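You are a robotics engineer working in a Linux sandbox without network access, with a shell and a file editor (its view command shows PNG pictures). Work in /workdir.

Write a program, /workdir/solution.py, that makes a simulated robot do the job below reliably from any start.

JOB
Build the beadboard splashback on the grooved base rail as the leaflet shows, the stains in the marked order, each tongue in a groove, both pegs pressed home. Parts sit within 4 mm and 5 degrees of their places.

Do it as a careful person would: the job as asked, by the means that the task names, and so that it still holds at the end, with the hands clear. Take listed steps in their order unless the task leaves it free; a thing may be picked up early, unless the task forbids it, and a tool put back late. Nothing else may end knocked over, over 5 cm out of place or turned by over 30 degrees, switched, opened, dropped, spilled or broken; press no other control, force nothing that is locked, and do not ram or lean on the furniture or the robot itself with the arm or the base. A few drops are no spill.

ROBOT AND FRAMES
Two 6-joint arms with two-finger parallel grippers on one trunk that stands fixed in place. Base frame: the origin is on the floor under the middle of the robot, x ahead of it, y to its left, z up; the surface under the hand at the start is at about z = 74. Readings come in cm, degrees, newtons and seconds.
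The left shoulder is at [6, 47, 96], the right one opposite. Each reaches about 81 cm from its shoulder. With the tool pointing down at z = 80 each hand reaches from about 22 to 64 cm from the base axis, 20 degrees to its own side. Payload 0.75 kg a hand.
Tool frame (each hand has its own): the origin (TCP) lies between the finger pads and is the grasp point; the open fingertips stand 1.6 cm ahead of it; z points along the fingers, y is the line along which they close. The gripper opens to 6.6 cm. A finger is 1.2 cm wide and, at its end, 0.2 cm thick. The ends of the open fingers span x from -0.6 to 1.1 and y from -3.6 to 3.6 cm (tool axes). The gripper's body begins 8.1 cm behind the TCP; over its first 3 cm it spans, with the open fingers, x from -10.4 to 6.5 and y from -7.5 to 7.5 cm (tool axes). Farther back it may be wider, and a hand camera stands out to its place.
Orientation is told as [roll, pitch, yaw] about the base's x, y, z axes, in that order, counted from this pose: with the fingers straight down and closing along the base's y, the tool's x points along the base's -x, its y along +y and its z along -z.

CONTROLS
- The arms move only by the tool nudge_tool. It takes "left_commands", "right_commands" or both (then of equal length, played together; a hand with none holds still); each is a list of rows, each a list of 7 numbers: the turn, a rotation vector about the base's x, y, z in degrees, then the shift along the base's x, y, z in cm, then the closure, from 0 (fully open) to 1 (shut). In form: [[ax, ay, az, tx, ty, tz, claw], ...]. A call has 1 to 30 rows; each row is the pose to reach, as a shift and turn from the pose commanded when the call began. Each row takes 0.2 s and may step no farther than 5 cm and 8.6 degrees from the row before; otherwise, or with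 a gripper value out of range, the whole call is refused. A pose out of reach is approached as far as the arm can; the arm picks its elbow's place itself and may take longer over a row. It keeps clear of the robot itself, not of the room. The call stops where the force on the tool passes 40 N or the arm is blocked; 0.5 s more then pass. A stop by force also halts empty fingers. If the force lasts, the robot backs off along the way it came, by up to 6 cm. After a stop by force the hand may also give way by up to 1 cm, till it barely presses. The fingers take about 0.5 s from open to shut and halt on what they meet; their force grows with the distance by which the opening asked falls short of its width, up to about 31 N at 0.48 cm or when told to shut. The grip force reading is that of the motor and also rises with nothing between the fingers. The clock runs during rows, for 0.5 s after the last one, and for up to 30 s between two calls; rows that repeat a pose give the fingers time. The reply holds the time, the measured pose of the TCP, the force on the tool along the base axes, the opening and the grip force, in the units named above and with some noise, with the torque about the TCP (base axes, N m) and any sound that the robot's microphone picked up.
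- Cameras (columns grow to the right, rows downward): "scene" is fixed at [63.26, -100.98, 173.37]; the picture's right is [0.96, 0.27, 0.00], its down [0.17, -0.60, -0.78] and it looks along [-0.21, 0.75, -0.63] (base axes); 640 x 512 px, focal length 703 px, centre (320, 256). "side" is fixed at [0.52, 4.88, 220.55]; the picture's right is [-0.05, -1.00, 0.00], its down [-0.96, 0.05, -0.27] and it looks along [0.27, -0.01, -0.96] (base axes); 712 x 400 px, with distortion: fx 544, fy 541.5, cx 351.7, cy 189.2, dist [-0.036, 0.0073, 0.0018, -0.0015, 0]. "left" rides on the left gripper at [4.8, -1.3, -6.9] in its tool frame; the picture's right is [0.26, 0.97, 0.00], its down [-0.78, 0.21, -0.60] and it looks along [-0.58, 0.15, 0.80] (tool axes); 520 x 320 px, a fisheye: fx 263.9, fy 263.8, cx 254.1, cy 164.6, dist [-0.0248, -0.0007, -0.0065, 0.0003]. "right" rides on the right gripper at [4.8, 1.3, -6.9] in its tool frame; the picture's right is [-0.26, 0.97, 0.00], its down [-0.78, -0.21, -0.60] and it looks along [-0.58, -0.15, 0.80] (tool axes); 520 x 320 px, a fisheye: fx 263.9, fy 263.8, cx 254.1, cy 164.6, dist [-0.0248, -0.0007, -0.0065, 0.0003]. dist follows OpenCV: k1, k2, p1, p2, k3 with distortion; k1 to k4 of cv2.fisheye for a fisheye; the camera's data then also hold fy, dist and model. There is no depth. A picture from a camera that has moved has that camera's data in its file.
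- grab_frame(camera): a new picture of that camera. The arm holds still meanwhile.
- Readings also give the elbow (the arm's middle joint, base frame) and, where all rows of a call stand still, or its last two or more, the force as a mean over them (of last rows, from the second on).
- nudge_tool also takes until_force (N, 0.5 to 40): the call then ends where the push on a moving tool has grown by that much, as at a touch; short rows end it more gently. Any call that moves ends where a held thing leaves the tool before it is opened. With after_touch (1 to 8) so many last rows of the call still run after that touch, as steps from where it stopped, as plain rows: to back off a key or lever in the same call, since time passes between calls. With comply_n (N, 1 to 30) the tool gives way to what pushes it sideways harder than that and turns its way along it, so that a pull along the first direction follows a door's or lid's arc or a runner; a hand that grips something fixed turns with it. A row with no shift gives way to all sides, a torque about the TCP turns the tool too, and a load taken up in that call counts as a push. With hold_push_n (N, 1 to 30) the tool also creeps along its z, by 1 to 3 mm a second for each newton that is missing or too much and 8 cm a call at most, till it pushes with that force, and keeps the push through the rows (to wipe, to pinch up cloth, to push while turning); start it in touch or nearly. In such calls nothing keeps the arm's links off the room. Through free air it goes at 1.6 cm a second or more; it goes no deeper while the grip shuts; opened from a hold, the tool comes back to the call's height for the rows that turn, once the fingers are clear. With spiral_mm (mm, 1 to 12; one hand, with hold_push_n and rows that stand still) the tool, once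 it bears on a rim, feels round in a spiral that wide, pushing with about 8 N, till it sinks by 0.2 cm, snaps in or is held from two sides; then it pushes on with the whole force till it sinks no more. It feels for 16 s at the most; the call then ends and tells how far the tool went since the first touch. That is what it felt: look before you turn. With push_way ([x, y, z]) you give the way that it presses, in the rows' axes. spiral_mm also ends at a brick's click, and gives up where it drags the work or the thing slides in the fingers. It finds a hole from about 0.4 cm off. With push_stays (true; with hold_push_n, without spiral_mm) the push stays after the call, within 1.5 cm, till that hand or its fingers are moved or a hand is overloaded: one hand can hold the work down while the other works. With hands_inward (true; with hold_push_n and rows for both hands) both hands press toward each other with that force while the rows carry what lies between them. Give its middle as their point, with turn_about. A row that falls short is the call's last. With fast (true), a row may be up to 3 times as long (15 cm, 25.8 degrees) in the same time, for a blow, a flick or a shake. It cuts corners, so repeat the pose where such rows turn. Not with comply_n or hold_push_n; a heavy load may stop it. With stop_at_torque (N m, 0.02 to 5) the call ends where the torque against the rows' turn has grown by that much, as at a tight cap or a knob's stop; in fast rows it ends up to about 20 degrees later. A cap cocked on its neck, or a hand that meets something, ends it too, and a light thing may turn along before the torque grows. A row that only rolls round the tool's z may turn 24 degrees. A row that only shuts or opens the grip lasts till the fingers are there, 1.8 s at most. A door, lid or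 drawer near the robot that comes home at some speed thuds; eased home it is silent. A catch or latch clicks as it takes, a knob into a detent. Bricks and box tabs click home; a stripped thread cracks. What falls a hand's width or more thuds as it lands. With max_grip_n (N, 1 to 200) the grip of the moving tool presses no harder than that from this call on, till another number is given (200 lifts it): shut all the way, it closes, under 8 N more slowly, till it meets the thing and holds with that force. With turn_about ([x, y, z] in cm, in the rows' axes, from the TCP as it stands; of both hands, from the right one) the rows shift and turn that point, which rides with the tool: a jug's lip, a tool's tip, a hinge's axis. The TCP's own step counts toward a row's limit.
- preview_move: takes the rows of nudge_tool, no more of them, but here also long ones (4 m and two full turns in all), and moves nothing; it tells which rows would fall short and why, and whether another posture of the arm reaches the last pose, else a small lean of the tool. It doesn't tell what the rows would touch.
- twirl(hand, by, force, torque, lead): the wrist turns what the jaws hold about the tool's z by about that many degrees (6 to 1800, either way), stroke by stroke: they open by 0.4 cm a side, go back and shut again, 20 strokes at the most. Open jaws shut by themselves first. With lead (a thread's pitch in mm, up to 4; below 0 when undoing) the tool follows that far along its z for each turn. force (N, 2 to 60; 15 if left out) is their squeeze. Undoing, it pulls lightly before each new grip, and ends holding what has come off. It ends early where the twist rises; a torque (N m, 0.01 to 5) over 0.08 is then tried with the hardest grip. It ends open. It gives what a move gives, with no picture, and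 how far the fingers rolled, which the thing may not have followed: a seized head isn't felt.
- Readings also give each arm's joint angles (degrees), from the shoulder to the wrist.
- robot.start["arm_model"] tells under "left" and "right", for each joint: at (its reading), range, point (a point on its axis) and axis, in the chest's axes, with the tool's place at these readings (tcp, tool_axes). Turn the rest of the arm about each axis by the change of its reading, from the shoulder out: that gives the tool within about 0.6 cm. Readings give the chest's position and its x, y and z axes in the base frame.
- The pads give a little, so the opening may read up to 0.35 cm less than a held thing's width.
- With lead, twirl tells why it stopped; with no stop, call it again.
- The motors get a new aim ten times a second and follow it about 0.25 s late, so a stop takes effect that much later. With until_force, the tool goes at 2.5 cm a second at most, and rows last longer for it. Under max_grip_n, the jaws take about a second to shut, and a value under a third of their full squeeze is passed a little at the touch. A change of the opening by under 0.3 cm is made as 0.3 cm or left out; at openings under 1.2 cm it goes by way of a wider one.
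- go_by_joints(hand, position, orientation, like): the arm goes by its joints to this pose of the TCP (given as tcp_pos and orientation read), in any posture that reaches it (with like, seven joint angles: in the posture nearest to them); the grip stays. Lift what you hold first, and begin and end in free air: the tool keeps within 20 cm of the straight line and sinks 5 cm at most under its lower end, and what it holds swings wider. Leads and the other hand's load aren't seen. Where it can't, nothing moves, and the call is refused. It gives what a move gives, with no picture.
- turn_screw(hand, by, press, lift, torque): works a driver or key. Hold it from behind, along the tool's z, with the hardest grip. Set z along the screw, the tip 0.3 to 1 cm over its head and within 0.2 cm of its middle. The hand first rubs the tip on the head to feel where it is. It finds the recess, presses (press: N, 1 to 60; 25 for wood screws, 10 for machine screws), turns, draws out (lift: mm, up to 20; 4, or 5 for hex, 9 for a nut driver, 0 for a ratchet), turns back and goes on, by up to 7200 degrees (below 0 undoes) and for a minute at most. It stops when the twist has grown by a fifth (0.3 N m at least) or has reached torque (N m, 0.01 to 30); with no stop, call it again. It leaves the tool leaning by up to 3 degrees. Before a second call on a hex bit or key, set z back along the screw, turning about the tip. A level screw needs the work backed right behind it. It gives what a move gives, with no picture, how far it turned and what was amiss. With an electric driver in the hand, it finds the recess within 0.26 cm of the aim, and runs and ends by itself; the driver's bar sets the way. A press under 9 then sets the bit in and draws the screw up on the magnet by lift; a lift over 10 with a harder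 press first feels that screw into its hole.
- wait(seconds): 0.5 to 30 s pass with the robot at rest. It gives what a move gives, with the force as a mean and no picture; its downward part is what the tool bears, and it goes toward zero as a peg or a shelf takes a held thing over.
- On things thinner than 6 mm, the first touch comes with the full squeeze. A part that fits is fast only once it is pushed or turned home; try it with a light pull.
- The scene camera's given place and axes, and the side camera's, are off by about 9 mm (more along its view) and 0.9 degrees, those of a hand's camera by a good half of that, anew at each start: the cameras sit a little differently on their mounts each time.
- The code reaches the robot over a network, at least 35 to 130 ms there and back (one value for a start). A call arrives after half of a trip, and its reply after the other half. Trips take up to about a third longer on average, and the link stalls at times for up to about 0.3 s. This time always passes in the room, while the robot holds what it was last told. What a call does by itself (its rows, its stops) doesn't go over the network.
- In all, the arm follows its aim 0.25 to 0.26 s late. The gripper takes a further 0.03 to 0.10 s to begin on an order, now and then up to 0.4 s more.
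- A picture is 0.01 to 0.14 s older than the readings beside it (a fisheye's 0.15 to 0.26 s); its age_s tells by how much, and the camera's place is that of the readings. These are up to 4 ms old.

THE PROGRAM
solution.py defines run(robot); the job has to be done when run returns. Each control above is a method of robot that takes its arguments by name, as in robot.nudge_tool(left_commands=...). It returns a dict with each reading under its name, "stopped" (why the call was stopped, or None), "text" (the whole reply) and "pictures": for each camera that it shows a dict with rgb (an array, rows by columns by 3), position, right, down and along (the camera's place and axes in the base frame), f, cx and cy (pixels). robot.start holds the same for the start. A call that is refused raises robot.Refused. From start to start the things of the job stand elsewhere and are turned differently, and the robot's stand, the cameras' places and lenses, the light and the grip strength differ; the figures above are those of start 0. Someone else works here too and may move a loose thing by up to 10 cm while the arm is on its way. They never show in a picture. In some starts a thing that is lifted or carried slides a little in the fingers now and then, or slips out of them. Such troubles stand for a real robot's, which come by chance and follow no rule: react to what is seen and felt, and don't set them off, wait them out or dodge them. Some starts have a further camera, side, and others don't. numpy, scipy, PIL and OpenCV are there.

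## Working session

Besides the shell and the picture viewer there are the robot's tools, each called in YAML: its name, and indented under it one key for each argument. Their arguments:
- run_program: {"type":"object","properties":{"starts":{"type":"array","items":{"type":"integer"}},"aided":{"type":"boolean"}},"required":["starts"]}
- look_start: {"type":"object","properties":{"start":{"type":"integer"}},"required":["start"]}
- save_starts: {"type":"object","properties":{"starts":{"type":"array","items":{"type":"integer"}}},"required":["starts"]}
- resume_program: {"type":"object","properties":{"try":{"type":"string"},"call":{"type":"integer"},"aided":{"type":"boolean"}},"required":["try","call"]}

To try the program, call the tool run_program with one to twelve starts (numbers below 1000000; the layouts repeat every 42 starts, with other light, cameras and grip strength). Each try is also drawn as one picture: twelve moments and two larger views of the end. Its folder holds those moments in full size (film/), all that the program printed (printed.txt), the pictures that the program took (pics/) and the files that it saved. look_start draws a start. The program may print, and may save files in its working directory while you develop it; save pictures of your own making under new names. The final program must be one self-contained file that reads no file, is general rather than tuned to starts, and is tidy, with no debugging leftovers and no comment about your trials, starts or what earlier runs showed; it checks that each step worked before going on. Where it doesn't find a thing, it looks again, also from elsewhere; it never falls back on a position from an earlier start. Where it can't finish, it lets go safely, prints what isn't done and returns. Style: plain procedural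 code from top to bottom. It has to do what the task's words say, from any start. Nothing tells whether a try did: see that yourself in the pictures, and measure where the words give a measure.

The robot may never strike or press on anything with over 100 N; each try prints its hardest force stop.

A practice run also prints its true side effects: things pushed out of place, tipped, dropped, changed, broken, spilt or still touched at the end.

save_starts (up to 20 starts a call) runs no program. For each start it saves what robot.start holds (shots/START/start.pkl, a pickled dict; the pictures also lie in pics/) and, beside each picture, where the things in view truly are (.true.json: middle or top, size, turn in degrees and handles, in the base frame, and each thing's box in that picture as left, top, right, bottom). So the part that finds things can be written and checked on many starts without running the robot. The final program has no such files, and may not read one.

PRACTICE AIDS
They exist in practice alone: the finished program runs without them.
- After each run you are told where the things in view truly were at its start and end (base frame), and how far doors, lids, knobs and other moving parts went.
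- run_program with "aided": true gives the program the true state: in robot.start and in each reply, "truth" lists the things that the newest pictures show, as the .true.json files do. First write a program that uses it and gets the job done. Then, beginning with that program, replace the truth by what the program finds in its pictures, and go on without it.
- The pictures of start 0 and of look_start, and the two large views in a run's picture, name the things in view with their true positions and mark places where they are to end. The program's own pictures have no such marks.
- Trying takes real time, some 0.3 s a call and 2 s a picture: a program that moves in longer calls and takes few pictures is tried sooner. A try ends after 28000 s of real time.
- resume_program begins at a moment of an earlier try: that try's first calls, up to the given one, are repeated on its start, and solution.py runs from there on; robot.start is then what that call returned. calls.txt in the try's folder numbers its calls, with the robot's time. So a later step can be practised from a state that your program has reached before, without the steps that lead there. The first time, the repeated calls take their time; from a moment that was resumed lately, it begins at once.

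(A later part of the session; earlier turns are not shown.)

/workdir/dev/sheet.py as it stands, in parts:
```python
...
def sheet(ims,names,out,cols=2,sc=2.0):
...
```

View /workdir/v/m.png

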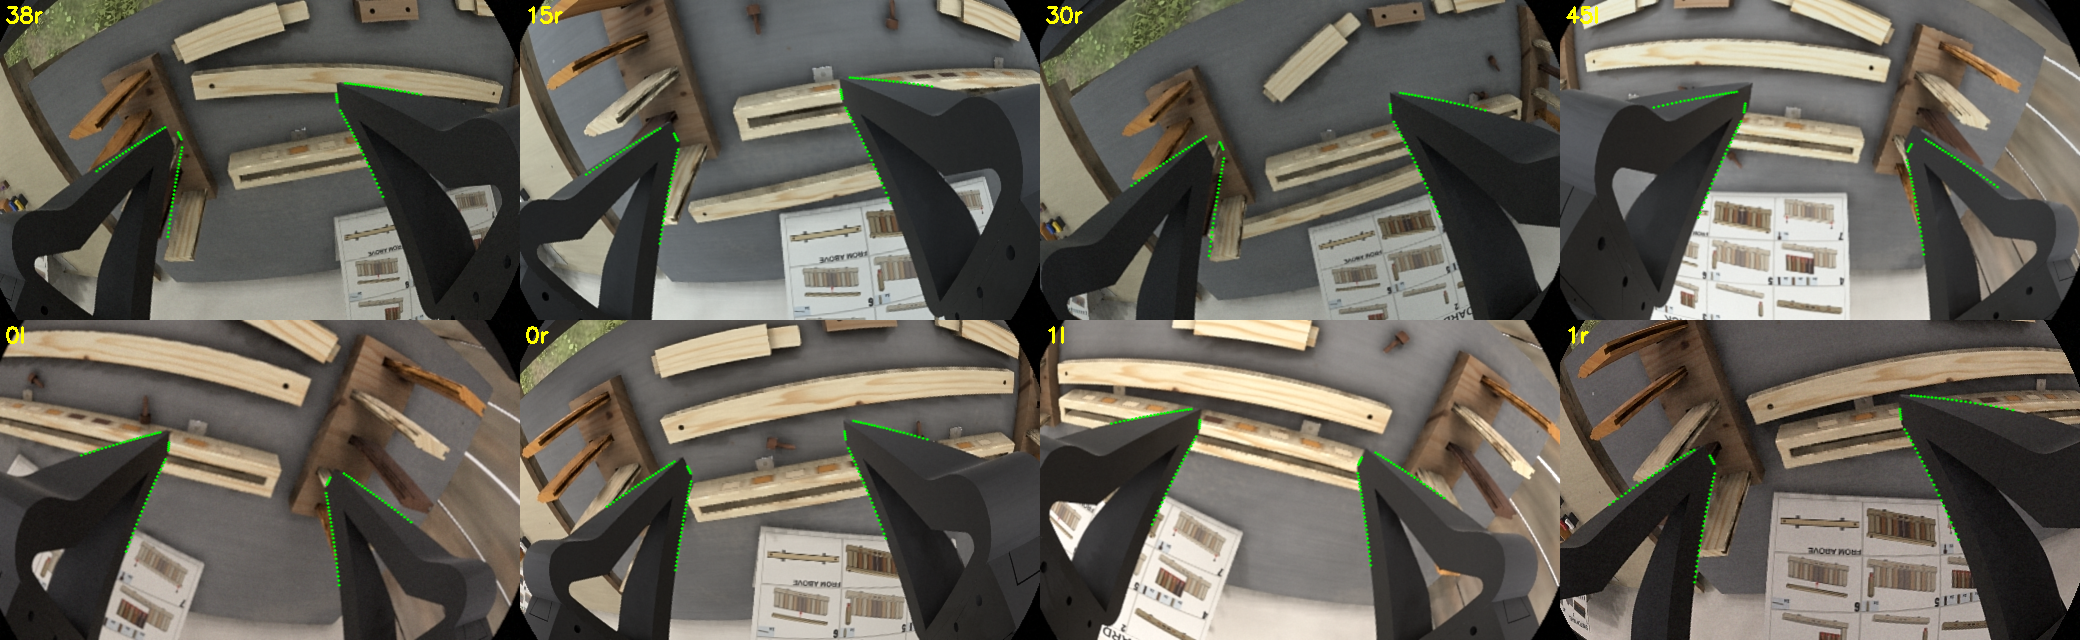

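```bash
cd /workdir; ls; ls dev runs v | head -100; cat solution.py
```

```text
dev
pics
runs
shots
solution.py
start0
v
dev:
ba1.py
ba1_init.pkl
ba2.pkl
ba2.py
fing.pkl
fing.py
kin0.py
lib0.py
lib1.py
sheet.py
t1.py
t2.py
t3.py
t4.py
trk0.py
vis0.py

runs:
004_start2
005_start0
006_start1
006_start2
006_start3

v:
a.png
b.png
left.png
m.png
right.png
scene.png
side.png
import numpy as np, cv2, pickle, time
from scipy.spatial.transform import Rotation as Rot
R0=np.diag([-1.,1,-1])
def ori(r,p,y): return Rot.from_euler('xyz',[r,p,y],degrees=True).as_matrix()@R0
def mk(R=None,p=(0,0,0)):
    T=np.eye(4); T[:3,3]=p
    if R is not None: T[:3,:3]=R
    return T
def Tof(r,h): return mk(ori(*r[h+'_orientation']),r[h+'_tcp_pos'])
S={'cmd':{},'claw':{'left':0,'right':0}}
LOG=[];PICS=[]
def upd(r,tag=''):
    S['r']=r
    d={k:v for k,v in r.items() if k not in('pictures',)}; d['cmd']=dict(S['cmd']); d['tag']=tag; d['wall']=time.time(); LOG.append(d)
    return r
def init(robot):
    for h in('left','right'): S['cmd'][h]=Tof(robot.start,h)
    upd(robot.start)
def line(A,B,step=3,astep=7):
    d=B[:3,3]-A[:3,3]; rv=Rot.from_matrix(B[:3,:3]@A[:3,:3].T).as_rotvec()
    n=int(max(1,np.ceil(np.linalg.norm(d)/step),np.ceil(np.degrees(np.linalg.norm(rv))/astep)))
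    return [mk(Rot.from_rotvec(rv*(i+1)/n).as_matrix()@A[:3,:3],A[:3,3]+d*(i+1)/n) for i in range(n)]
def send(robot,h,Ts,claw=None,tag='',**kw):
    C=S['cmd'][h]
    if claw is not None: S['claw'][h]=claw
    rows=[[float(x) for x in np.r_[Rot.from_matrix(T[:3,:3]@C[:3,:3].T).as_rotvec(degrees=True),T[:3,3]-C[:3,3],S['claw'][h]]] for T in Ts]
    r=robot.nudge_tool(**{h+'_commands':rows},**kw); S['cmd'][h]=Ts[-1]
    return upd(r,tag)
def go(robot,h,p,o,tag='',step=3,**kw): return send(robot,h,line(S['cmd'][h],mk(ori(*o),p),step),tag=tag,**kw)
def snap(robot,c,name):
    r=robot.grab_frame(camera=c); p=r['pictures'][c]
    PICS.append((name,c,p,{k:v for k,v in S['r'].items() if k!='pictures'},{k:v for k,v in r.items() if k!='pictures'}))
    return p
def save(): pickle.dump((PICS,LOG),open('data.pkl','wb'))
def run(robot):
    init(robot); t0=time.time()
    upd(robot.wait(seconds=2),'wait')
    rng=np.random.default_rng(0)
    for h,s in(('left',1),('right',-1)):
        go(robot,h,[42,15*s,100],(0,0,0),'big')
        upd(robot.wait(seconds=2),'wait')
        for c in (0.3,0.6,0.82,1.0,0):
            send(robot,h,[S['cmd'][h]]*3,claw=c,tag='claw'); snap(robot,h,f'{h}{c}')
        for i in range(10):
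            go(robot,h,np.array([42,20*s,102])+rng.uniform(-7,7,3),rng.uniform(-20,20,3)*[1,1,3],'big',step=3 if i<5 else 1)
            if i%3==0: upd(robot.wait(seconds=2),'wait')
        go(robot,h,[46,18*s,98],(0,0,90),'big')
        for ax in range(3):
            for d in [.1]*6+[-.1]*10:
                T=S['cmd'][h].copy(); T[ax,3]+=d; send(robot,h,[T],tag=f'small{ax}')
        for i in range(4):
            go(robot,h,np.array([42,20*s,102])+rng.uniform(-5,5,3),rng.uniform(-20,20,3)*[1,1,3],'big')
            C=S['cmd'][h]; Ts=[]
            for k in range(16):
                a=(1-k/16)*(-1)**(k//2)
                Ts.append(mk(Rot.from_rotvec(np.array([2,2,2])*a,degrees=True).as_matrix()@C[:3,:3],C[:3,3]+a*np.array([.6,.6,.6])))
            send(robot,h,Ts+[C],tag='dither')
        go(robot,h,[30,30*s,104],(0,0,0),'big')
        snap(robot,'scene',h+'scene')
    print('wall',time.time()-t0,S['r']['t'],len(LOG))
    save()
```

```bash
cd /workdir; cat dev/vis0.py dev/trk0.py dev/kin0.py
```

```text
import numpy as np, cv2
from scipy.spatial.transform import Rotation as Rot
def camT(p):
    R=np.array([p['right'],p['down'],p['along']],float).T
    u,s,vt=np.linalg.svd(R); T=np.eye(4); T[:3,:3]=u@vt; T[:3,3]=p['position']; return T
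def proj_c(p,Q):
    m=p.get('model'); f=p['f']; fy=p.get('fy',f)
    if m=='fisheye':
        r=np.hypot(Q[...,0],Q[...,1])+1e-9; th=np.arctan2(r,Q[...,2]); k=p['dist']; t2=th*th
        s=th*(1+t2*(k[0]+t2*(k[1]+t2*(k[2]+t2*k[3]))))/r
        x,y=Q[...,0]*s,Q[...,1]*s
    else:
        x,y=Q[...,0]/Q[...,2],Q[...,1]/Q[...,2]
        if m=='radial':
            k1,k2,p1,p2,k3=p['dist']; r2=x*x+y*y; s=1+r2*(k1+r2*(k2+r2*k3))
            x,y=x*s+2*p1*x*y+p2*(r2+2*x*x),y*s+p1*(r2+2*y*y)+2*p2*x*y
    return np.stack([f*x+p['cx'],fy*y+p['cy']],-1)
def proj(p,T,P): return proj_c(p,(np.asarray(P,float)-T[:3,3])@T[:3,:3])
def ray_c(p,uv):
    uv=np.asarray(uv,float); x=(uv[...,0]-p['cx'])/p['f']; y=(uv[...,1]-p['cy'])/p.get('fy',p['f'])
    m=p.get('model')
    if m=='fisheye':
        d=np.hypot(x,y)+1e-9; th=d.copy(); k=p['dist']
        for _ in range(12):
            t2=th*th; th=d/(1+t2*(k[0]+t2*(k[1]+t2*(k[2]+t2*k[3]))))
        return np.stack([x/d*np.sin(th),y/d*np.sin(th),np.cos(th)],-1)
    if m=='radial':
        k1,k2,p1,p2,k3=p['dist']; a,b=x.copy(),y.copy()
        for _ in range(8):
            r2=a*a+b*b; s=1+r2*(k1+r2*(k2+r2*k3))
            a,b=(x-2*p1*a*b-p2*(r2+2*a*a))/s,(y-p1*(r2+2*b*b)-2*p2*a*b)/s
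        x,y=a,b
    v=np.stack([x,y,np.ones_like(x)],-1); return v/np.linalg.norm(v,axis=-1,keepdims=True)
def onz(p,T,uv,z):
    d=ray_c(p,uv)@T[:3,:3].T; return T[:3,3]+d*((z-T[2,3])/d[...,2])[...,None]
import sys; sys.path.insert(0,'/workdir/dev')
from vis0 import *
from scipy.ndimage import map_coordinates
R0=np.diag([-1.,1,-1])
def ori(r,p,y): return Rot.from_euler('xyz',[r,p,y],degrees=True).as_matrix()@R0
def mk(R=None,p=(0,0,0)):
    T=np.eye(4); T[:3,3]=p
    if R is not None: T[:3,:3]=R
    return T
def Rz(a): return Rot.from_euler('z',a,degrees=True).as_matrix()
def ex(v): return mk(Rot.from_rotvec(v[3:6]).as_matrix(),v[:3])
def lg(T): return np.r_[T[:3,3],Rot.from_matrix(T[:3,:3]).as_rotvec()]
def ap(T,P): return np.asarray(P,float)@T[:3,:3].T+T[:3,3]
inv=np.linalg.inv
MOUNT={}
for h,s in (('left',-1),('right',1)):
    R=np.array([[-.26*s,.97,0],[-.78,-.21*s,-.60],[-.58,-.15*s,.80]]).T
    u,_,vt=np.linalg.svd(R); MOUNT[h]=mk(u@vt,[4.8,1.3*s,-6.9])
def box_edges(lo,hi):
    E=[]; B=np.array([lo,hi],float)
    for a in range(3):
        b,c=(a+1)%3,(a+2)%3
        for i in (0,1):
            for j in (0,1):
                p=np.zeros((4,3)); p[:2,a]=B[:,a]; p[:2,b]=B[i,b]; p[:2,c]=B[j,c]; p[2,b]=2*i-1; p[3,c]=2*j-1
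                E.append(p)
    return E
def hit(o,D,boxes):
    """nearest entry parameter along rays o+t*D, and box index"""
    best=np.full(len(D),np.inf); idx=np.full(len(D),-1)
    for k,(Ti,lo,hi) in enumerate(boxes):
        oo=Ti[:3,:3]@o+Ti[:3,3]; d=D@Ti[:3,:3].T; d=np.where(abs(d)<1e-9,1e-9,d)
        a=(lo-oo)/d; b=(hi-oo)/d
        t0=np.minimum(a,b).max(1); t1=np.maximum(a,b).min(1)
        ok=(t0<t1)&(t0>0)&(t0<best); best[ok]=t0[ok]; idx[ok]=k
    return best,idx
def finger_mask(p,h,w):
    m=np.zeros(p['rgb'].shape[:2],np.uint8)
    for s in (-1,1):
        pts=[]
        for z,xs,ys in ((2.0,(-1.1,1.2),(-.4,.7)),(-1.5,(-1.9,2.0),(-.4,1.9)),(-3.2,(-2.6,2.6),(-.5,4.2)),(-5.5,(-4,3.2),(-.5,4.5)),(-8,(-6,2),(-.5,5))):
            pts+=[(x,s*(w/2+y),z) for x in xs for y in ys]
        pts=np.array(pts); 
        for k in range(4):
            uv=proj(p,MOUNT[h],pts[4*k:4*k+8]); cv2.fillConvexPoly(m,cv2.convexHull(uv.round().astype(np.int32)),1)
    return m
def prep(p,h=None,w=6.6):
    im=p['rgb'].astype(np.float32); H,W=im.shape[:2]
    g=cv2.GaussianBlur(im,(0,0),0.6)
    L=g.mean(2); A=g[...,0]-g[...,2]
    p['F']=np.dstack([L,1.5*A,1.0*(g[...,1]-(g[...,0]+g[...,2])/2)])
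    b=cv2.GaussianBlur(im,(0,0),1.0); p['warm']=(b[...,0]-b[...,2])/(b.sum(2)+40)
    ok=np.ones((H,W),np.uint8); ok[:3]=0; ok[-3:]=0; ok[:,:3]=0; ok[:,-3:]=0
    if h:
        yy,xx=np.mgrid[:H,:W]; ok[np.hypot(xx-p['cx'],yy-p['cy'])>p['f']*0.97]=0
        ok[finger_mask(p,h,w)>0]=0
    p['ok']=ok
def samp(img,uv):
    sh=uv.shape[:-1]; m=uv.reshape(-1,1,2).astype(np.float32)
    if img.ndim==2: return map_coordinates(img,[m[:,0,1],m[:,0,0]],order=1,mode='nearest').reshape(sh)
    return np.stack([samp(img[...,k],uv) for k in range(img.shape[2])],-1)
def visible(p,T,E,boxes,sp=0.5,crease=False):
    """E: N x4x3 world edges. returns edge idx, fraction, outward normal sign etc"""
    o=T[:3,3]; ln=np.linalg.norm(E[:,1]-E[:,0],axis=1); n=np.maximum(1,(ln/sp).astype(int))
    ei=np.repeat(np.arange(len(E)),n); fr=np.concatenate([(np.arange(k)+.5)/k for k in n])
    P=E[ei,0]+(E[ei,1]-E[ei,0])*fr[:,None]; V=o-P; dist=np.linalg.norm(V,axis=1); V/=dist[:,None]
    f1=(V*E[ei,2]).sum(1); f2=(V*E[ei,3]).sum(1)
    sil=(f1>0)!=(f2>0)
    k=(sil|(crease&(f1>0)&(f2>0)))
    uv=proj(p,T,P); H,W=p['ok'].shape
    k&=(uv[:,0]>0)&(uv[:,0]<W-1)&(uv[:,1]>0)&(uv[:,1]<H-1)&(((P-o)@T[:3,2])>1)
    k[k]&=p['ok'][uv[k,1].round().astype(int),uv[k,0].round().astype(int)]>0
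    ei,fr,P,uv,dist,sil=ei[k],fr[k],P[k],uv[k],dist[k],sil[k]
    out=E[ei,2]+E[ei,3]; out/=np.linalg.norm(out,axis=1)[:,None]
    t,_=hit(o,P+0.06*out-o,boxes); k=t>1-0.02/dist
    tg=proj(p,T,P+0.05*(E[ei,1]-E[ei,0])/ln[ei,None])-uv; tl=np.linalg.norm(tg,axis=1); k&=tl*dist/p['f']/0.05>0.15
    nn=np.c_[-tg[:,1],tg[:,0]]/tl[:,None]
    nn*=np.sign(((proj(p,T,P+0.05*out)-uv)*nn).sum(1))[:,None]
    ei,fr,P,uv,nn,sil=ei[k],fr[k],P[k],uv[k],nn[k],sil[k]
    _,bg=hit(o,ray_c(p,uv+2.5*nn)@T[:3,:3].T,boxes)
    return ei,fr,P,uv,nn,sil,bg
def search(p,uv,nn,rng,pol):
    s=np.arange(-rng-1,rng+1.01,0.5); tg=np.c_[-nn[:,1],nn[:,0]]
    pts=uv[:,None]+s[None,:,None]*nn[:,None]
    F=sum(samp(p['F'],pts+k*tg[:,None]) for k in(-1,0,1))/3
    G=F[:,:-2]-F[:,2:]; m=np.linalg.norm(G,axis=2); s=s[1:-1]
    good=(G[...,1]>0.5)|(~pol[:,None])
    pk=np.zeros_like(m,bool); pk[:,1:-1]=(m[:,1:-1]>=m[:,:-2])&(m[:,1:-1]>m[:,2:])
    sc=np.where(pk&good,m*np.exp(-.5*(s/(rng*0.9))**2),0); j=sc.argmax(1).clip(1,len(s)-2); i=np.arange(len(j))
    a,b,c=m[i,j-1],m[i,j],m[i,j+1]
    off=s[j]+0.5*0.5*(a-c)/np.minimum(a-2*b+c,-1e-6)
    return off,np.where(sc[i,j]>0,b,0)
def coarse(p,T,E,boxes):
    ei,fr,P,uv,nn,sil,bg=visible(p,T,E,boxes,0.8); k=sil&(bg<0); P=P[k]; nn=nn[k]
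    W=cv2.GaussianBlur(np.clip(p['warm'],0.02,0.09),(0,0),1.5); okf=p['ok'].astype(np.float32)
    best=np.zeros(6)
    def sc(v):
        u=proj(p,T@ex(v),P); return ((samp(W,u-3*nn)-samp(W,u+3*nn))*samp(okf,u)).sum()
    from scipy.optimize import minimize
    c=[(sc(v),v) for v in [np.r_[0,0,0,np.radians([a,b,g])] for a in np.arange(-6,6.1,1) for b in np.arange(-6,6.1,1) for g in (-3,0,3)]]
    c.sort(key=lambda x:-x[0]); sg=np.r_[.5,.5,.5,.02,.02,.02]
    rs=[minimize(lambda x:-sc(x*sg)+0.01*(x[:3]**2).sum(),v/sg,method='Nelder-Mead',options=dict(initial_simplex=v/sg+np.vstack([np.zeros(6),np.eye(6)*.7]),maxfev=250)) for _,v in c[:3]]
    r=min(rs,key=lambda r:r.fun)
    return T@ex(r.x*sg)
def draw(p,T,E,boxes,sc=2,crease=True):
    im=cv2.resize(p['rgb'][...,::-1],None,fx=sc,fy=sc,interpolation=cv2.INTER_CUBIC)
    ei,fr,P,uv,nn,sil,bg=visible(p,T,E,boxes,0.3,crease)
    for u,s in zip(uv,sil): cv2.circle(im,tuple(int(x) for x in ((u+.5)*sc-.5)*16),12,(0,255,0) if s else (255,0,0),-1,cv2.LINE_AA,4)
    return im
from trk0 import *
import pickle
def arm(start,h):
    m=start['arm_model'][h]; k=[0,1,3,4,5,6]
    ax=np.array(m['axis'])[k]; ax/=np.linalg.norm(ax,axis=1)[:,None]
    u,_,vt=np.linalg.svd(np.array(m['tool_axes']).T)
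    c=np.array([0,0,96.])
    return dict(q0=np.radians(m['at'])[k],ax=ax,pt=np.array(m['point'])[k]+c,T0=mk(u@vt,np.array(m['tcp'])+c),rng=np.radians(m['range'])[k])
def fk(a,q,full=False):
    T=np.eye(4); AX=[];PT=[]
    for i in range(6):
        AX.append(T[:3,:3]@a['ax'][i]); PT.append(ap(T,a['pt'][i]))
        R=Rot.from_rotvec(a['ax'][i]*(q[i]-a['q0'][i])).as_matrix(); T=T@mk(R,a['pt'][i]-R@a['pt'][i])
    T=T@a['T0']
    if full:
        AX=np.array(AX);PT=np.array(PT); return T,np.c_[np.cross(AX,T[:3,3]-PT),AX].T,AX,PT
    return T
def err(A,B): return np.r_[A[:3,3]-B[:3,3],Rot.from_matrix(A[:3,:3]@B[:3,:3].T).as_rotvec()]
def ik(a,T,q):
    q=q.copy()
    for _ in range(8):
        F,J,_,_=fk(a,q,True); q+=np.linalg.solve(J.T@J+1e-6*np.eye(6),J.T@err(T,F))
    return q
def qof(r,h): return np.radians(r[h+'_joint angles'])[[0,1,3,4,5,6]]
def Tof(r,h): return mk(ori(*r[h+'_orientation']),r[h+'_tcp_pos'])
D=np.r_[1,1,1,57.3,57.3,57.3]
```

```bash
cd /workdir; cat dev/ba2.py; cat dev/fing.py; cat dev/sheet.py
```

```text
from ba1 import *
par.update(ry=-1,ky0=30.3,ky1=38.5,kx0=27.4,kx1=54.6,my0=-40.8,my1=-32.6,by=-1,bx=28,bl=4.0)
v0=np.array(list(par.values()),float); v=v0.copy()
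sig=np.array([{'capx':.04,'capy':.04,'capa':.3,'p1x':.04,'p1y':.04,'p2x':.04,'p2y':.04,'p1a':.3,'p2a':.3,'ba':2}.get(n,.5) for n in names])
E,B=model(v); Ts=[]
for n,h,p,r,_ in P:
    prep(p,h); Ts.append(coarse(p,camT(p),E,B))
for it,rng in enumerate((7,6,4,3,2,2,2)):
    E,B=model(v); dE=[]
    for k in range(len(v)):
        w=v.copy(); w[k]+=1e-3; dE.append((model(w)[0]-E)/1e-3)
    dE=np.array(dE); obs=[]
    for q,T in zip(P,Ts):
        p=q[2]; ei,fr,X,uv,nn,sil,bg=visible(p,T,E,B,0.3)
        off,m=search(p,uv,nn,rng,bg<0); k=(m>7)&((bg<0)|(m>15))
        obs.append((ei[k],fr[k],(uv+off[:,None]*nn)[k],nn[k],m[k]))
    nv=len(v); N=nv+6*len(P)
    for gi in range(6):
        E,B=model(v); H=np.zeros((N,N)); g=np.zeros(N); allr=[]
        for i,(q,T,(ei,fr,tg,nn,m)) in enumerate(zip(P,Ts,obs)):
            p=q[2]; X=E[ei,0]+(E[ei,1]-E[ei,0])*fr[:,None]; uv=proj(p,T,X); r=((uv-tg)*nn).sum(1)+v[-1]
            JX=np.stack([((proj(p,T,X+1e-3*e)-uv)*nn).sum(1)/1e-3 for e in np.eye(3)],1)
            Jv=np.einsum('nk,vnk->nv',JX,dE[:,ei,0]+(dE[:,ei,1]-dE[:,ei,0])*fr[None,:,None]); Jv[:,-1]=1
            Jc=np.stack([((proj(p,T@ex(1e-4*e),X)-uv)*nn).sum(1)/1e-4 for e in np.eye(6)],1)
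            J=np.c_[Jv,Jc]; w=1/(1+(r/(0.25*rng))**2)**2/0.5**2*np.minimum(m/25,1)
            ix=np.r_[np.arange(nv),nv+6*i+np.arange(6)]
            H[np.ix_(ix,ix)]+=J.T@(J*w[:,None]); g[ix]+=J.T@(w*r); allr.append(r)
            e=lg(inv(camT(p))@T); s=np.r_[.5,.5,.5,.05,.05,.05]; H[ix[nv:],ix[nv:]]+=1/s**2; g[ix[nv:]]+=e/s**2
        H[np.arange(nv),np.arange(nv)]+=1/sig**2*10; g[:nv]+=(v-v0)/sig**2*10
        d=-np.linalg.solve(H,g); v=v+d[:nv]; Ts=[T@ex(d[nv+6*i:nv+6*i+6]) for i,T in enumerate(Ts)]
    print(rng,np.median(abs(np.concatenate(allr))),len(np.concatenate(allr)))
print({n:round(float(x),2) for n,x in zip(names,v)})
C=np.linalg.inv(H)
for i,(q,T,r) in enumerate(zip(P,Ts,allr)):
    h=q[1]; Tt=camT(q[2])@inv(MOUNT[h]); Tr=T@inv(MOUNT[h]); e=np.r_[Tr[:3,3]-Tt[:3,3],Rot.from_matrix(Tr[:3,:3]@Tt[:3,:3].T).as_rotvec(degrees=True)]
    print(q[0],'cam',(lg(inv(camT(q[2]))@T)*[1,1,1,57.3,57.3,57.3]).round(2),'tcp world',e.round(2),len(r),np.median(abs(r)).round(2),(np.sqrt(np.diag(C)[nv+6*i:nv+6*i+6])*[1,1,1,57,57,57]).max().round(2))
pickle.dump((v,Ts),open('/workdir/dev/ba2.pkl','wb'))
E,B=model(v)
sel=[i for i,q in enumerate(P) if q[0] in('L1','L3','L9','L15','R2','R12')]
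sheet([draw(P[i][2],Ts[i],E,B,2) for i in sel],[P[i][0] for i in sel],'/workdir/v/m.png',2,1)
from kin0 import *
from sheet import sheet
np.set_printoptions(precision=3,suppress=True,linewidth=190)
G=[]  # groups: (name,h,Mnom,[(pic,width)])
for s in range(46):
    d=pickle.load(open(f'/workdir/shots/{s}/start.pkl','rb'))
    for h in('left','right'):
        p=d['pictures'][h]; M=inv(arm(d,h)['T0'])@camT(p); G.append([f'{s}{h[0]}',h,M,[(p,6.6)]])
print('nominal mount spread',np.array([lg(inv(MOUNT[g[1]])@g[2])*D for g in G]).std(0), 'f',np.ptp([g[3][0][0]['f'] for g in G]),np.ptp([g[3][0][0]['cx'] for g in G]),np.ptp([g[3][0][0]['cy'] for g in G]), set(g[3][0][0]['rgb'].shape for g in G))
for s in(1,2,3):
    P,L=pickle.load(open(f'/workdir/runs/006_start{s}/data.pkl','rb'))
    for n,c,p,r,_ in P:
        if c!='scene' and r[c+'_width']>4: G[2*s+(c=='right')][3].append((p,r[c+'_width']))
        elif c!='scene' and r[c+'_width']>2: G[2*s+(c=='right')][3].append((p,r[c+'_width']))
# points: A outer tip(+x), B outer base(+x), C inner tip +x, Dd inner tip -x, Ee inner base -x ; y measured outward from the pad
X0=np.array([[[.6,.2,1.6],[1.9,1.4,-2.5],[.6,0,1.6],[-.6,0,1.6],[-1.9,0.1,-2.5]]]*2,float)
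LN=[(0,1),(2,3),(3,4)]
def pts(X,w):
    o=[];ins=[]
    for f,s in enumerate((-1,1)):
        Y=X[f].copy(); Y[:,1]=s*(w/2+Y[:,1]); c=Y[[0,1,3,4]].mean(0)
        for (a,b),fr in zip(LN,(np.linspace(.06,.85,24),np.linspace(.25,.75,5),np.linspace(.06,.95,24))):
            o.append(np.c_[Y[a]+fr[:,None]*(Y[b]-Y[a]),np.tile(Y[b]-Y[a],(len(fr),1)),np.tile(c,(len(fr),1))])
    return np.concatenate(o)
def pn(p,M,Q):
    uv=proj(p,M,Q[:,:3]); t=proj(p,M,Q[:,:3]+.01*Q[:,3:6])-uv; n=np.c_[-t[:,1],t[:,0]]; n/=np.linalg.norm(n,axis=1)[:,None]
    n*=np.sign(((uv-proj(p,M,Q[:,6:]))*n).sum(1))[:,None]; return uv,n
for g in G:
    for p,w in g[3]: p['L']=np.log(cv2.GaussianBlur(p['rgb'].astype(np.float32).mean(2),(0,0),.7)+25); p['Lin']=cv2.GaussianBlur(p['rgb'].astype(np.float32).mean(2),(0,0),.6)
def coarsef(g,X):
    p,w=g[3][0]; Q=pts(X,w); uv,n=pn(p,g[2],Q); Lb=cv2.GaussianBlur(p['L'],(0,0),1.2)
    a=np.arange(-1.2,1.21,.1); d=np.stack(np.meshgrid(a,a,a[::2]),-1).reshape(-1,3)
    Qc=(Q[:,:3]-g[2][:3,3])@g[2][:3,:3]; u=proj_c(p,Qc[None]-d[:,None])
    sc=np.clip(samp(Lb,u+2.5*n)-samp(Lb,u-2.5*n),-.3,.3).sum(1)-(d**2).sum(1)
    return g[2]@mk(None,d[sc.argmax()])
if __name__=='__main__':
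  X=X0.copy()
  for outer in range(2):
    Ms=[coarsef(g,X) for g in G]
    for rng in(8,6,4,3,2,2):
        obs=[]
        for g,M in zip(G,Ms):
            o=[]
            for p,w in g[3]:
                uv,n=pn(p,M,pts(X,w)); s=np.arange(-rng-1,rng+1.01,.5); u=uv[:,None]+s[None,:,None]*n[:,None]
                f=samp(p['L'],u); m=f[:,2:]-f[:,:-2]; j=m[:,1:-1].argmax(1)+1; i=np.arange(len(j)); mg=m[i,j]
                f=samp(p['Lin'],u); m=f[:,2:]-f[:,:-2]; a,b,c=m[i,j-1],m[i,j],m[i,j+1]
                off=s[1:-1][j]+np.clip(.25*(a-c)/np.minimum(a-2*b+c,-1e-6),-1,1); o.append((uv+off[:,None]*n,n,np.clip(mg/.12,0,1)**2*(uv[:,1]<315)))
            obs.append(o)
        for gi in range(3):
            N=30+6*len(G); H=np.zeros((N,N)); b=np.zeros(N); ar=[]
            for i,(g,M,o) in enumerate(zip(G,Ms,obs)):
                ix=np.r_[np.arange(30),30+6*i+np.arange(6)]; rr=[]
                for (p,w),(tg,n,wt) in zip(g[3],o):
                    F=lambda X,M:((proj(p,M,pts(X,w)[:,:3])-tg)*n).sum(1); r=F(X,M)
                    J=np.stack([(F(X+1e-4*e.reshape(2,5,3),M)-r)/1e-4 for e in np.eye(30)]+[(F(X,M@ex(1e-4*e))-r)/1e-4 for e in np.eye(6)],1)
                    W=wt/(1+(r/(.3*rng))**2)**2/.6**2; H[np.ix_(ix,ix)]+=J.T@(J*W[:,None]); b[ix]+=J.T@(W*r); rr.append(abs(r)[wt>.5])
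                ar.append(np.median(np.concatenate(rr))); sg=np.r_[.3,.3,.3,.006,.006,.006]; H[ix[30:],ix[30:]]+=1/sg**2; b[ix[30:]]+=lg(inv(g[2])@M)/sg**2
            sx=np.full((2,5,3),.5); sx[:,:,2]=.003; sx=sx.ravel(); H[np.arange(30),np.arange(30)]+=1/sx**2; b[:30]+=(X-X0).ravel()/sx**2
            d=-np.linalg.solve(H,b); X=X+d[:30].reshape(2,5,3); Ms=[M@ex(d[30+6*i:36+6*i]) for i,M in enumerate(Ms)]
    print(np.median(ar),np.sort(ar)[-8:]); print(X)
  e=np.array([lg(inv(g[2])@M)*D for g,M in zip(G,Ms)]); print(e.mean(0),e.std(0),abs(e).max(0)); print(e[:2]); print(e[42*2:42*2+2])
  C=inv(H); print(np.sqrt(np.diag(C))[30:36]*D, np.sqrt(np.diag(C))[42:48]*D)
  pickle.dump((X,Ms),open('fing.pkl','wb'))
  ims=[];sel=list(np.argsort(ar)[-4:])+[0,1,2,3]
  for i in sel:
      p,w=G[i][3][-1]; im=p['rgb'][...,::-1].copy()
      for u in proj(p,Ms[i],pts(X,w)[:,:3]): cv2.circle(im,tuple(int(x) for x in u*16),12,(0,255,0),-1,cv2.LINE_AA,4)
      ims.append(im)
  sheet(ims,[G[i][0] for i in sel],'/workdir/v/m.png',4,1)
import pickle,cv2,numpy as np,sys
def sheet(ims,names,out,cols=2,sc=2.0):
    o=[]
    for im,n in zip(ims,names):
        im=cv2.resize(im,None,fx=sc,fy=sc,interpolation=cv2.INTER_CUBIC)
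        cv2.putText(im,str(n),(5,22),0,0.7,(0,255,255),2); o.append(im)
    H=max(i.shape[0] for i in o);W=max(i.shape[1] for i in o)
    o=[cv2.copyMakeBorder(i,0,H-i.shape[0],0,W-i.shape[1],0) for i in o]
    while len(o)%cols: o.append(np.zeros_like(o[0]))
    cv2.imwrite(out,np.vstack([np.hstack(o[i:i+cols]) for i in range(0,len(o),cols)]))
if __name__=='__main__':
    P,L=pickle.load(open(sys.argv[1]+'/data.pkl','rb'))
    d={p[0]:p for p in P}; names=sys.argv[2].split(',')
    sheet([d[n][2]['rgb'][...,::-1].copy() for n in names],names,sys.argv[3] if len(sys.argv)>3 else '/workdir/v/m.png',int(sys.argv[4]) if len(sys.argv)>4 else 2,float(sys.argv[5]) if len(sys.argv)>5 else 1.8)
```

View /workdir/start0/pics/000_scene.png

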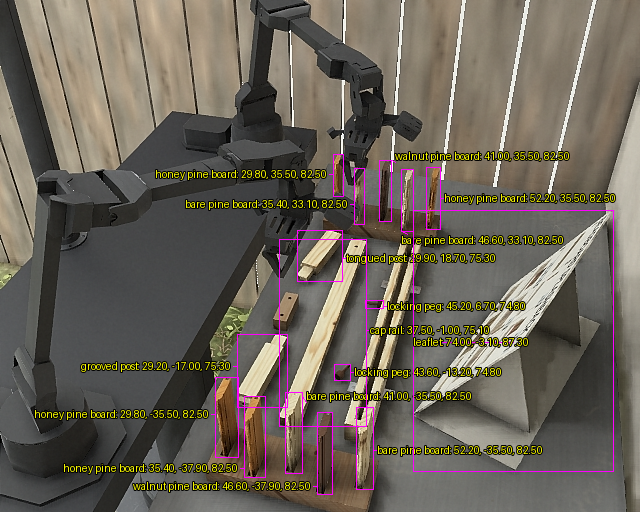

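```bash
cd /workdir; cat dev/ba1.py; python3 -c "
import pickle,numpy as np
d=pickle.load(open('shots/0/start.pkl','rb'))
print(d.keys()); print(d['arm_model'])
v,Ts=pickle.load(open('dev/ba2.pkl','rb')); print(v.round(2))
"; cat shots/0/pics/*scene*.true.json | head -c 3000; ls runs/006_start1
```

```text
from trk0 import *
import pickle
from scipy.optimize import least_squares
from scipy.sparse import lil_matrix
from sheet import sheet
P,L=pickle.load(open('/workdir/runs/005_start0/data.pkl','rb'))
P=[q for q in P if q[0] not in('L18','L20','L21','L22')]
par=dict(rx=49.5,ry=0,rl=26.5,rw=2.1,rh=78.3,gw=.65,gl=25.2,kx0=27,kx1=55,ky0=29.8,ky1=38.8,kh=77,my0=-41.2,my1=-32.2,
  capx=37.5,capy=-1,capa=0,p1x=29.9,p1y=18.7,p1a=170,p2x=29.2,p2y=-17,p2a=-4,pt=3.4,ps=.9,tw=1.25,tt=.6,sw=1.3,st=.6,bx=28,by=0.5,ba=0,bl=4.3,bw=1.5,bh=76.6,bias=0)
names=list(par)
BOARDS=[(29.8+5.6*i,y) for i in range(5) for y in (35.5-2.4*(i%2),-35.5-2.4*(i%2))]
def model(v):
    q=dict(zip(names,v)); g=type('o',(),q); objs=[]
    objs.append((mk(None,[g.rx,g.ry,0]),[((-g.rw,-g.rl,74),(g.rw,g.rl,g.rh))]))
    objs.append((mk(),[((g.kx0,g.ky0,74),(g.kx1,g.ky1,g.kh)),((g.kx0,g.my0,74),(g.kx1,g.my1,g.kh))]))
    for x,y in BOARDS: objs.append((mk(Rz(-90),[x,y,74.5]),[((-2.4,-.6,0),(1.7,.6,16)),((1.7,-.19,0),(2.4,.19,16))]))
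    objs.append((mk(Rz(g.capa),[g.capx,g.capy,74]),[((-1.8,-26.5,0),(1.8,26.5,2.2))]))
    for x,y,a,tg in ((g.p1x,g.p1y,g.p1a,1),(g.p2x,g.p2y,g.p2a,0)):
        R=Rz(a)@np.array([[1,0,0],[0,0,-1],[0,1,0.]]); c=-.2*tg
        b=[((c-1.8,-1.3,-8.85+g.pt),(c+1.8,1.3,8.85-g.ps)),((c-g.tw,-g.tt,-8.85),(c+g.tw,g.tt,-8.85+g.pt)),((c-g.sw,-g.st,8.85-g.ps),(c+g.sw,g.st,8.85))]
        if tg: b.append(((1.6,-.19,-8.85+g.pt),(2.0,.19,8.85-g.ps)))
        objs.append((mk(R,[x,y,75.3]),b))
    objs.append((mk(Rz(g.ba),[g.bx,g.by,0]),[((-g.bw,-g.bl,74),(g.bw,g.bl,g.bh))]))
    E=[];B=[]
    for T,bs in objs:
        for lo,hi in bs:
            e=np.array(box_edges(lo,hi)); e[:,:2]=ap(T,e[:,:2]); e[:,2:]=e[:,2:]@T[:3,:3].T; E.append(e); B.append((inv(T),np.array(lo),np.array(hi)))
    return np.concatenate(E),B
if __name__=='__main__':
  v=np.array(list(par.values()),float)
  E,B=model(v); Ts=[]
  for n,h,p,r,_ in P:
    prep(p,h); Ts.append(coarse(p,camT(p),E,B)); print(n,(lg(inv(camT(p))@Ts[-1])*[1,1,1,57.3,57.3,57.3]).round(2))
  pickle.dump((v,Ts),open('/workdir/dev/ba1_init.pkl','wb'))
  sheet([draw(q[2],T,E,B,1) for q,T in zip(P,Ts)][:20],[q[0] for q in P],'/workdir/v/m.png',4,1)
dict_keys(['stopped', 'text', 't', 'left_tcp_pos', 'left_orientation', 'left_contact_force', 'left_moment', 'left_width', 'left_grip_force', 'left_joint angles', 'left_elbow', 'right_tcp_pos', 'right_orientation', 'right_contact_force', 'right_moment', 'right_width', 'right_grip_force', 'right_joint angles', 'right_elbow', 'chest position', 'chest axes', 'pictures', 'arm_model'])
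{'left': {'at': [42.75, 16.19, 0.0, 81.52, -0.01, 83.45, 42.52], 'range': [[-175.0, 175.0], [-104.0, 70.0], [0.0, 0.0], [2.0, 178.0], [-175.0, 175.0], [-105.0, 126.0], [-175.0, 175.0]], 'point': [[6.0, 47.0, -4.8], [6.0, 47.0, 0.0], [6.0, 47.0, 0.0], [16.34, 37.44, 27.15], [30.9, 23.99, 24.47], [38.17, 17.26, 23.13], [38.02, 17.41, 12.65]], 'axis': [[0.0, 0.0, -1.0], [0.6788, 0.7343, 0.0], [0.0, 0.0, 0.0], [0.6788, 0.7343, 0.0], [-0.7277, 0.6726, 0.1342], [0.6788, 0.7343, 0.0001], [0.0148, -0.0139, 0.9998]], 'slides': [False, False, False, False, False, False, False], 'tcp': [37.88, 17.54, 3.16], 'tool_axes': [[-0.9999, 0.0031, 0.0141], [0.0033, 0.9999, 0.0138], [-0.014, 0.0139, -0.9998]]}, 'right': {'at': [52.27, 18.71, 0.0, 79.04, 0.04, 83.52, 51.99], 'range': [[-175.0, 175.0], [-104.0, 70.0], [0.0, 0.0], [2.0, 178.0], [-175.0, 175.0], [-105.0, 126.0], [-175.0, 175.0]], 'point': [[6.0, -47.0, -4.81], [6.0, -47.0, 0.0], [6.0, -47.0, 0.0], [15.34, -34.93, 26.5], [27.47, -19.26, 23.81], [33.53, -11.42, 22.46], [33.38, -11.6, 11.99]], 'axis': [[0.0, 0.0, 1.0], [-0.7909, 0.612, 0.0], [0.0, 0.0, 0.0], [-0.7909, 0.612, 0.0], [0.6064, 0.7837, -0.1349], [-0.7908, 0.612, 0.0007], [-0.0141, -0.0171, -0.9998]], 'slides': [False, False, False, False, False, False, False], 'tcp': [33.26, -11.76, 2.49], 'tool_axes': [[-0.9999, -0.0039, 0.0134], [-0.0041, 0.9998, -0.017], [-0.0133, -0.0171, -0.9998]]}}
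[ 4.9470e+01 -9.9000e-01  2.6520e+01  2.1800e+00  7.8300e+01  6.5000e-01
  2.5200e+01  2.7800e+01  5.4200e+01  3.0280e+01  3.8940e+01  7.6960e+01
 -4.1290e+01 -3.2080e+01  3.7500e+01 -9.8000e-01 -1.0000e-02  2.9910e+01
  1.8740e+01  1.6966e+02  2.9230e+01 -1.6980e+01 -4.2600e+00  3.4800e+00
  1.0100e+00  1.2300e+00  4.8000e-01  1.2000e+00  5.9000e-01  2.8510e+01
 -9.8000e-01 -4.0000e-02  4.1900e+00  1.4000e+00  7.6810e+01 -1.3000e-01]
{"time_s": 0.0, "things": [{"name": "bare pine board", "centre": [46.6, 33.1, 82.5], "size": [4.8, 1.2, 16.0], "yaw": -90.0, "tilt": 0, "foot_top_z": [74.5, 90.5], "box": [401, 169, 413, 231]}, {"name": "honey pine board", "centre": [29.8, -35.5, 82.5], "size": [4.8, 1.2, 16.0], "yaw": -90.0, "tilt": 0, "foot_top_z": [74.5, 90.5], "box": [215, 377, 238, 457]}, {"name": "bare pine board", "centre": [52.2, -35.5, 82.5], "size": [4.8, 1.2, 16.0], "yaw": -90.0, "tilt": 0, "foot_top_z": [74.5, 90.5], "box": [356, 407, 373, 489]}, {"name": "honey pine board", "centre": [29.8, 35.5, 82.5], "size": [4.8, 1.2, 16.0], "yaw": -90.0, "tilt": 0, "foot_top_z": [74.5, 90.5], "box": [333, 154, 343, 196]}, {"name": "walnut pine board", "centre": [41.0, 35.5, 82.5], "size": [4.8, 1.2, 16.0], "yaw": -90.0, "tilt": 0, "foot_top_z": [74.5, 90.5], "box": [379, 160, 391, 221]}, {"name": "walnut pine board", "centre": [46.6, -37.9, 82.5], "size": [4.8, 1.2, 16.0], "yaw": -90.0, "tilt": 0, "foot_top_z": [74.5, 90.5], "box": [317, 412, 332, 494]}, {"name": "honey pine board", "centre": [35.4, -37.9, 82.5], "size": [4.8, 1.2, 16.0], "yaw": -90.0, "tilt": 0, "foot_top_z": [74.5, 90.5], "box": [244, 396, 265, 477]}, {"name": "bare pine board", "centre": [35.4, 33.1, 82.5], "size": [4.8, 1.2, 16.0], "yaw": -90.0, "tilt": 0, "foot_top_z": [74.5, 90.5], "box": [354, 168,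 364, 224]}, {"name": "honey pine board", "centre": [52.2, 35.5, 82.5], "size": [4.8, 1.2, 16.0], "yaw": -90.0, "tilt": 0, "foot_top_z": [74.5, 90.5], "box": [426, 167, 440, 229]}, {"name": "bare pine board", "centre": [41.0, -35.5, 82.5], "size": [4.8, 1.2, 16.0], "yaw": -90.0, "tilt": 0, "foot_top_z": [74.5, 90.5], "box": [285, 392, 302, 473]}, {"name": "tongued post", "centre": [29.9, 18.7, 75.3], "size": [4.0, 2.6, 17.7], "yaw": 170.0, "tilt": 90, "foot_top_z": [74.0, 76.6], "box": [297, 230, 342, 281]}, {"name": "grooved post", "centre": [29.2, -17.0, 75.3], "size": [3.6, 2.6, 17.7], "yaw": -4.0, "tilt": 90, "foot_top_z": [74.0, 76.6], "box": [237, 334, 287, 407]}, {"name": "cap rail", "centre": [37.5, -1.0, 75.1], "size": [53.0, 3.6, 2.2], "yaw": -90.0, "tilt": 0, "foot_top_z": [74.0, 76.2], "box": [279, 239, 366, 426]}, {"name": "locking peg", "centre": [45.2, 6.7, 74.8], "size": [1.6, 1.6, 3.8], "yaw": -68.0, "tilt": 92, "foot_top_z": [73.8, 75.8], "box": [365, 300, 383, 308]}, {"name": "locking peg", "centre": [43.6, -13.2, 74.8], "size": [1.6, 1.6, 3.8], "yaw": 171.0, "tilt": 92, "foot_top_z": [73.8, 75.8], "box": [334, 364, 350, 380]}, {"name": "leaflet", "centre": [74.0, -3.1, 87.3], "size": [42.0, 19.3, 26.5], "yaw": -110.0, "tilt": 0, "foot_top_z": [74.0, 100.5], "box": [413, 210, 613, 471]}]}calls.txt
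data.pkl
film
film.png
pics
printed.txt
solution.py
```

```bash
cd /workdir; python3 - <<'E'
import sys; sys.path.insert(0,'dev')
import pickle
from sheet import sheet
P,L=pickle.load(open('runs/005_start0/data.pkl','rb'))
sheet([q[2]['rgb'][...,::-1].copy() for q in P],[q[0] for q in P],'v/m.png',6,0.62)
E
```

```text
(no output)
```

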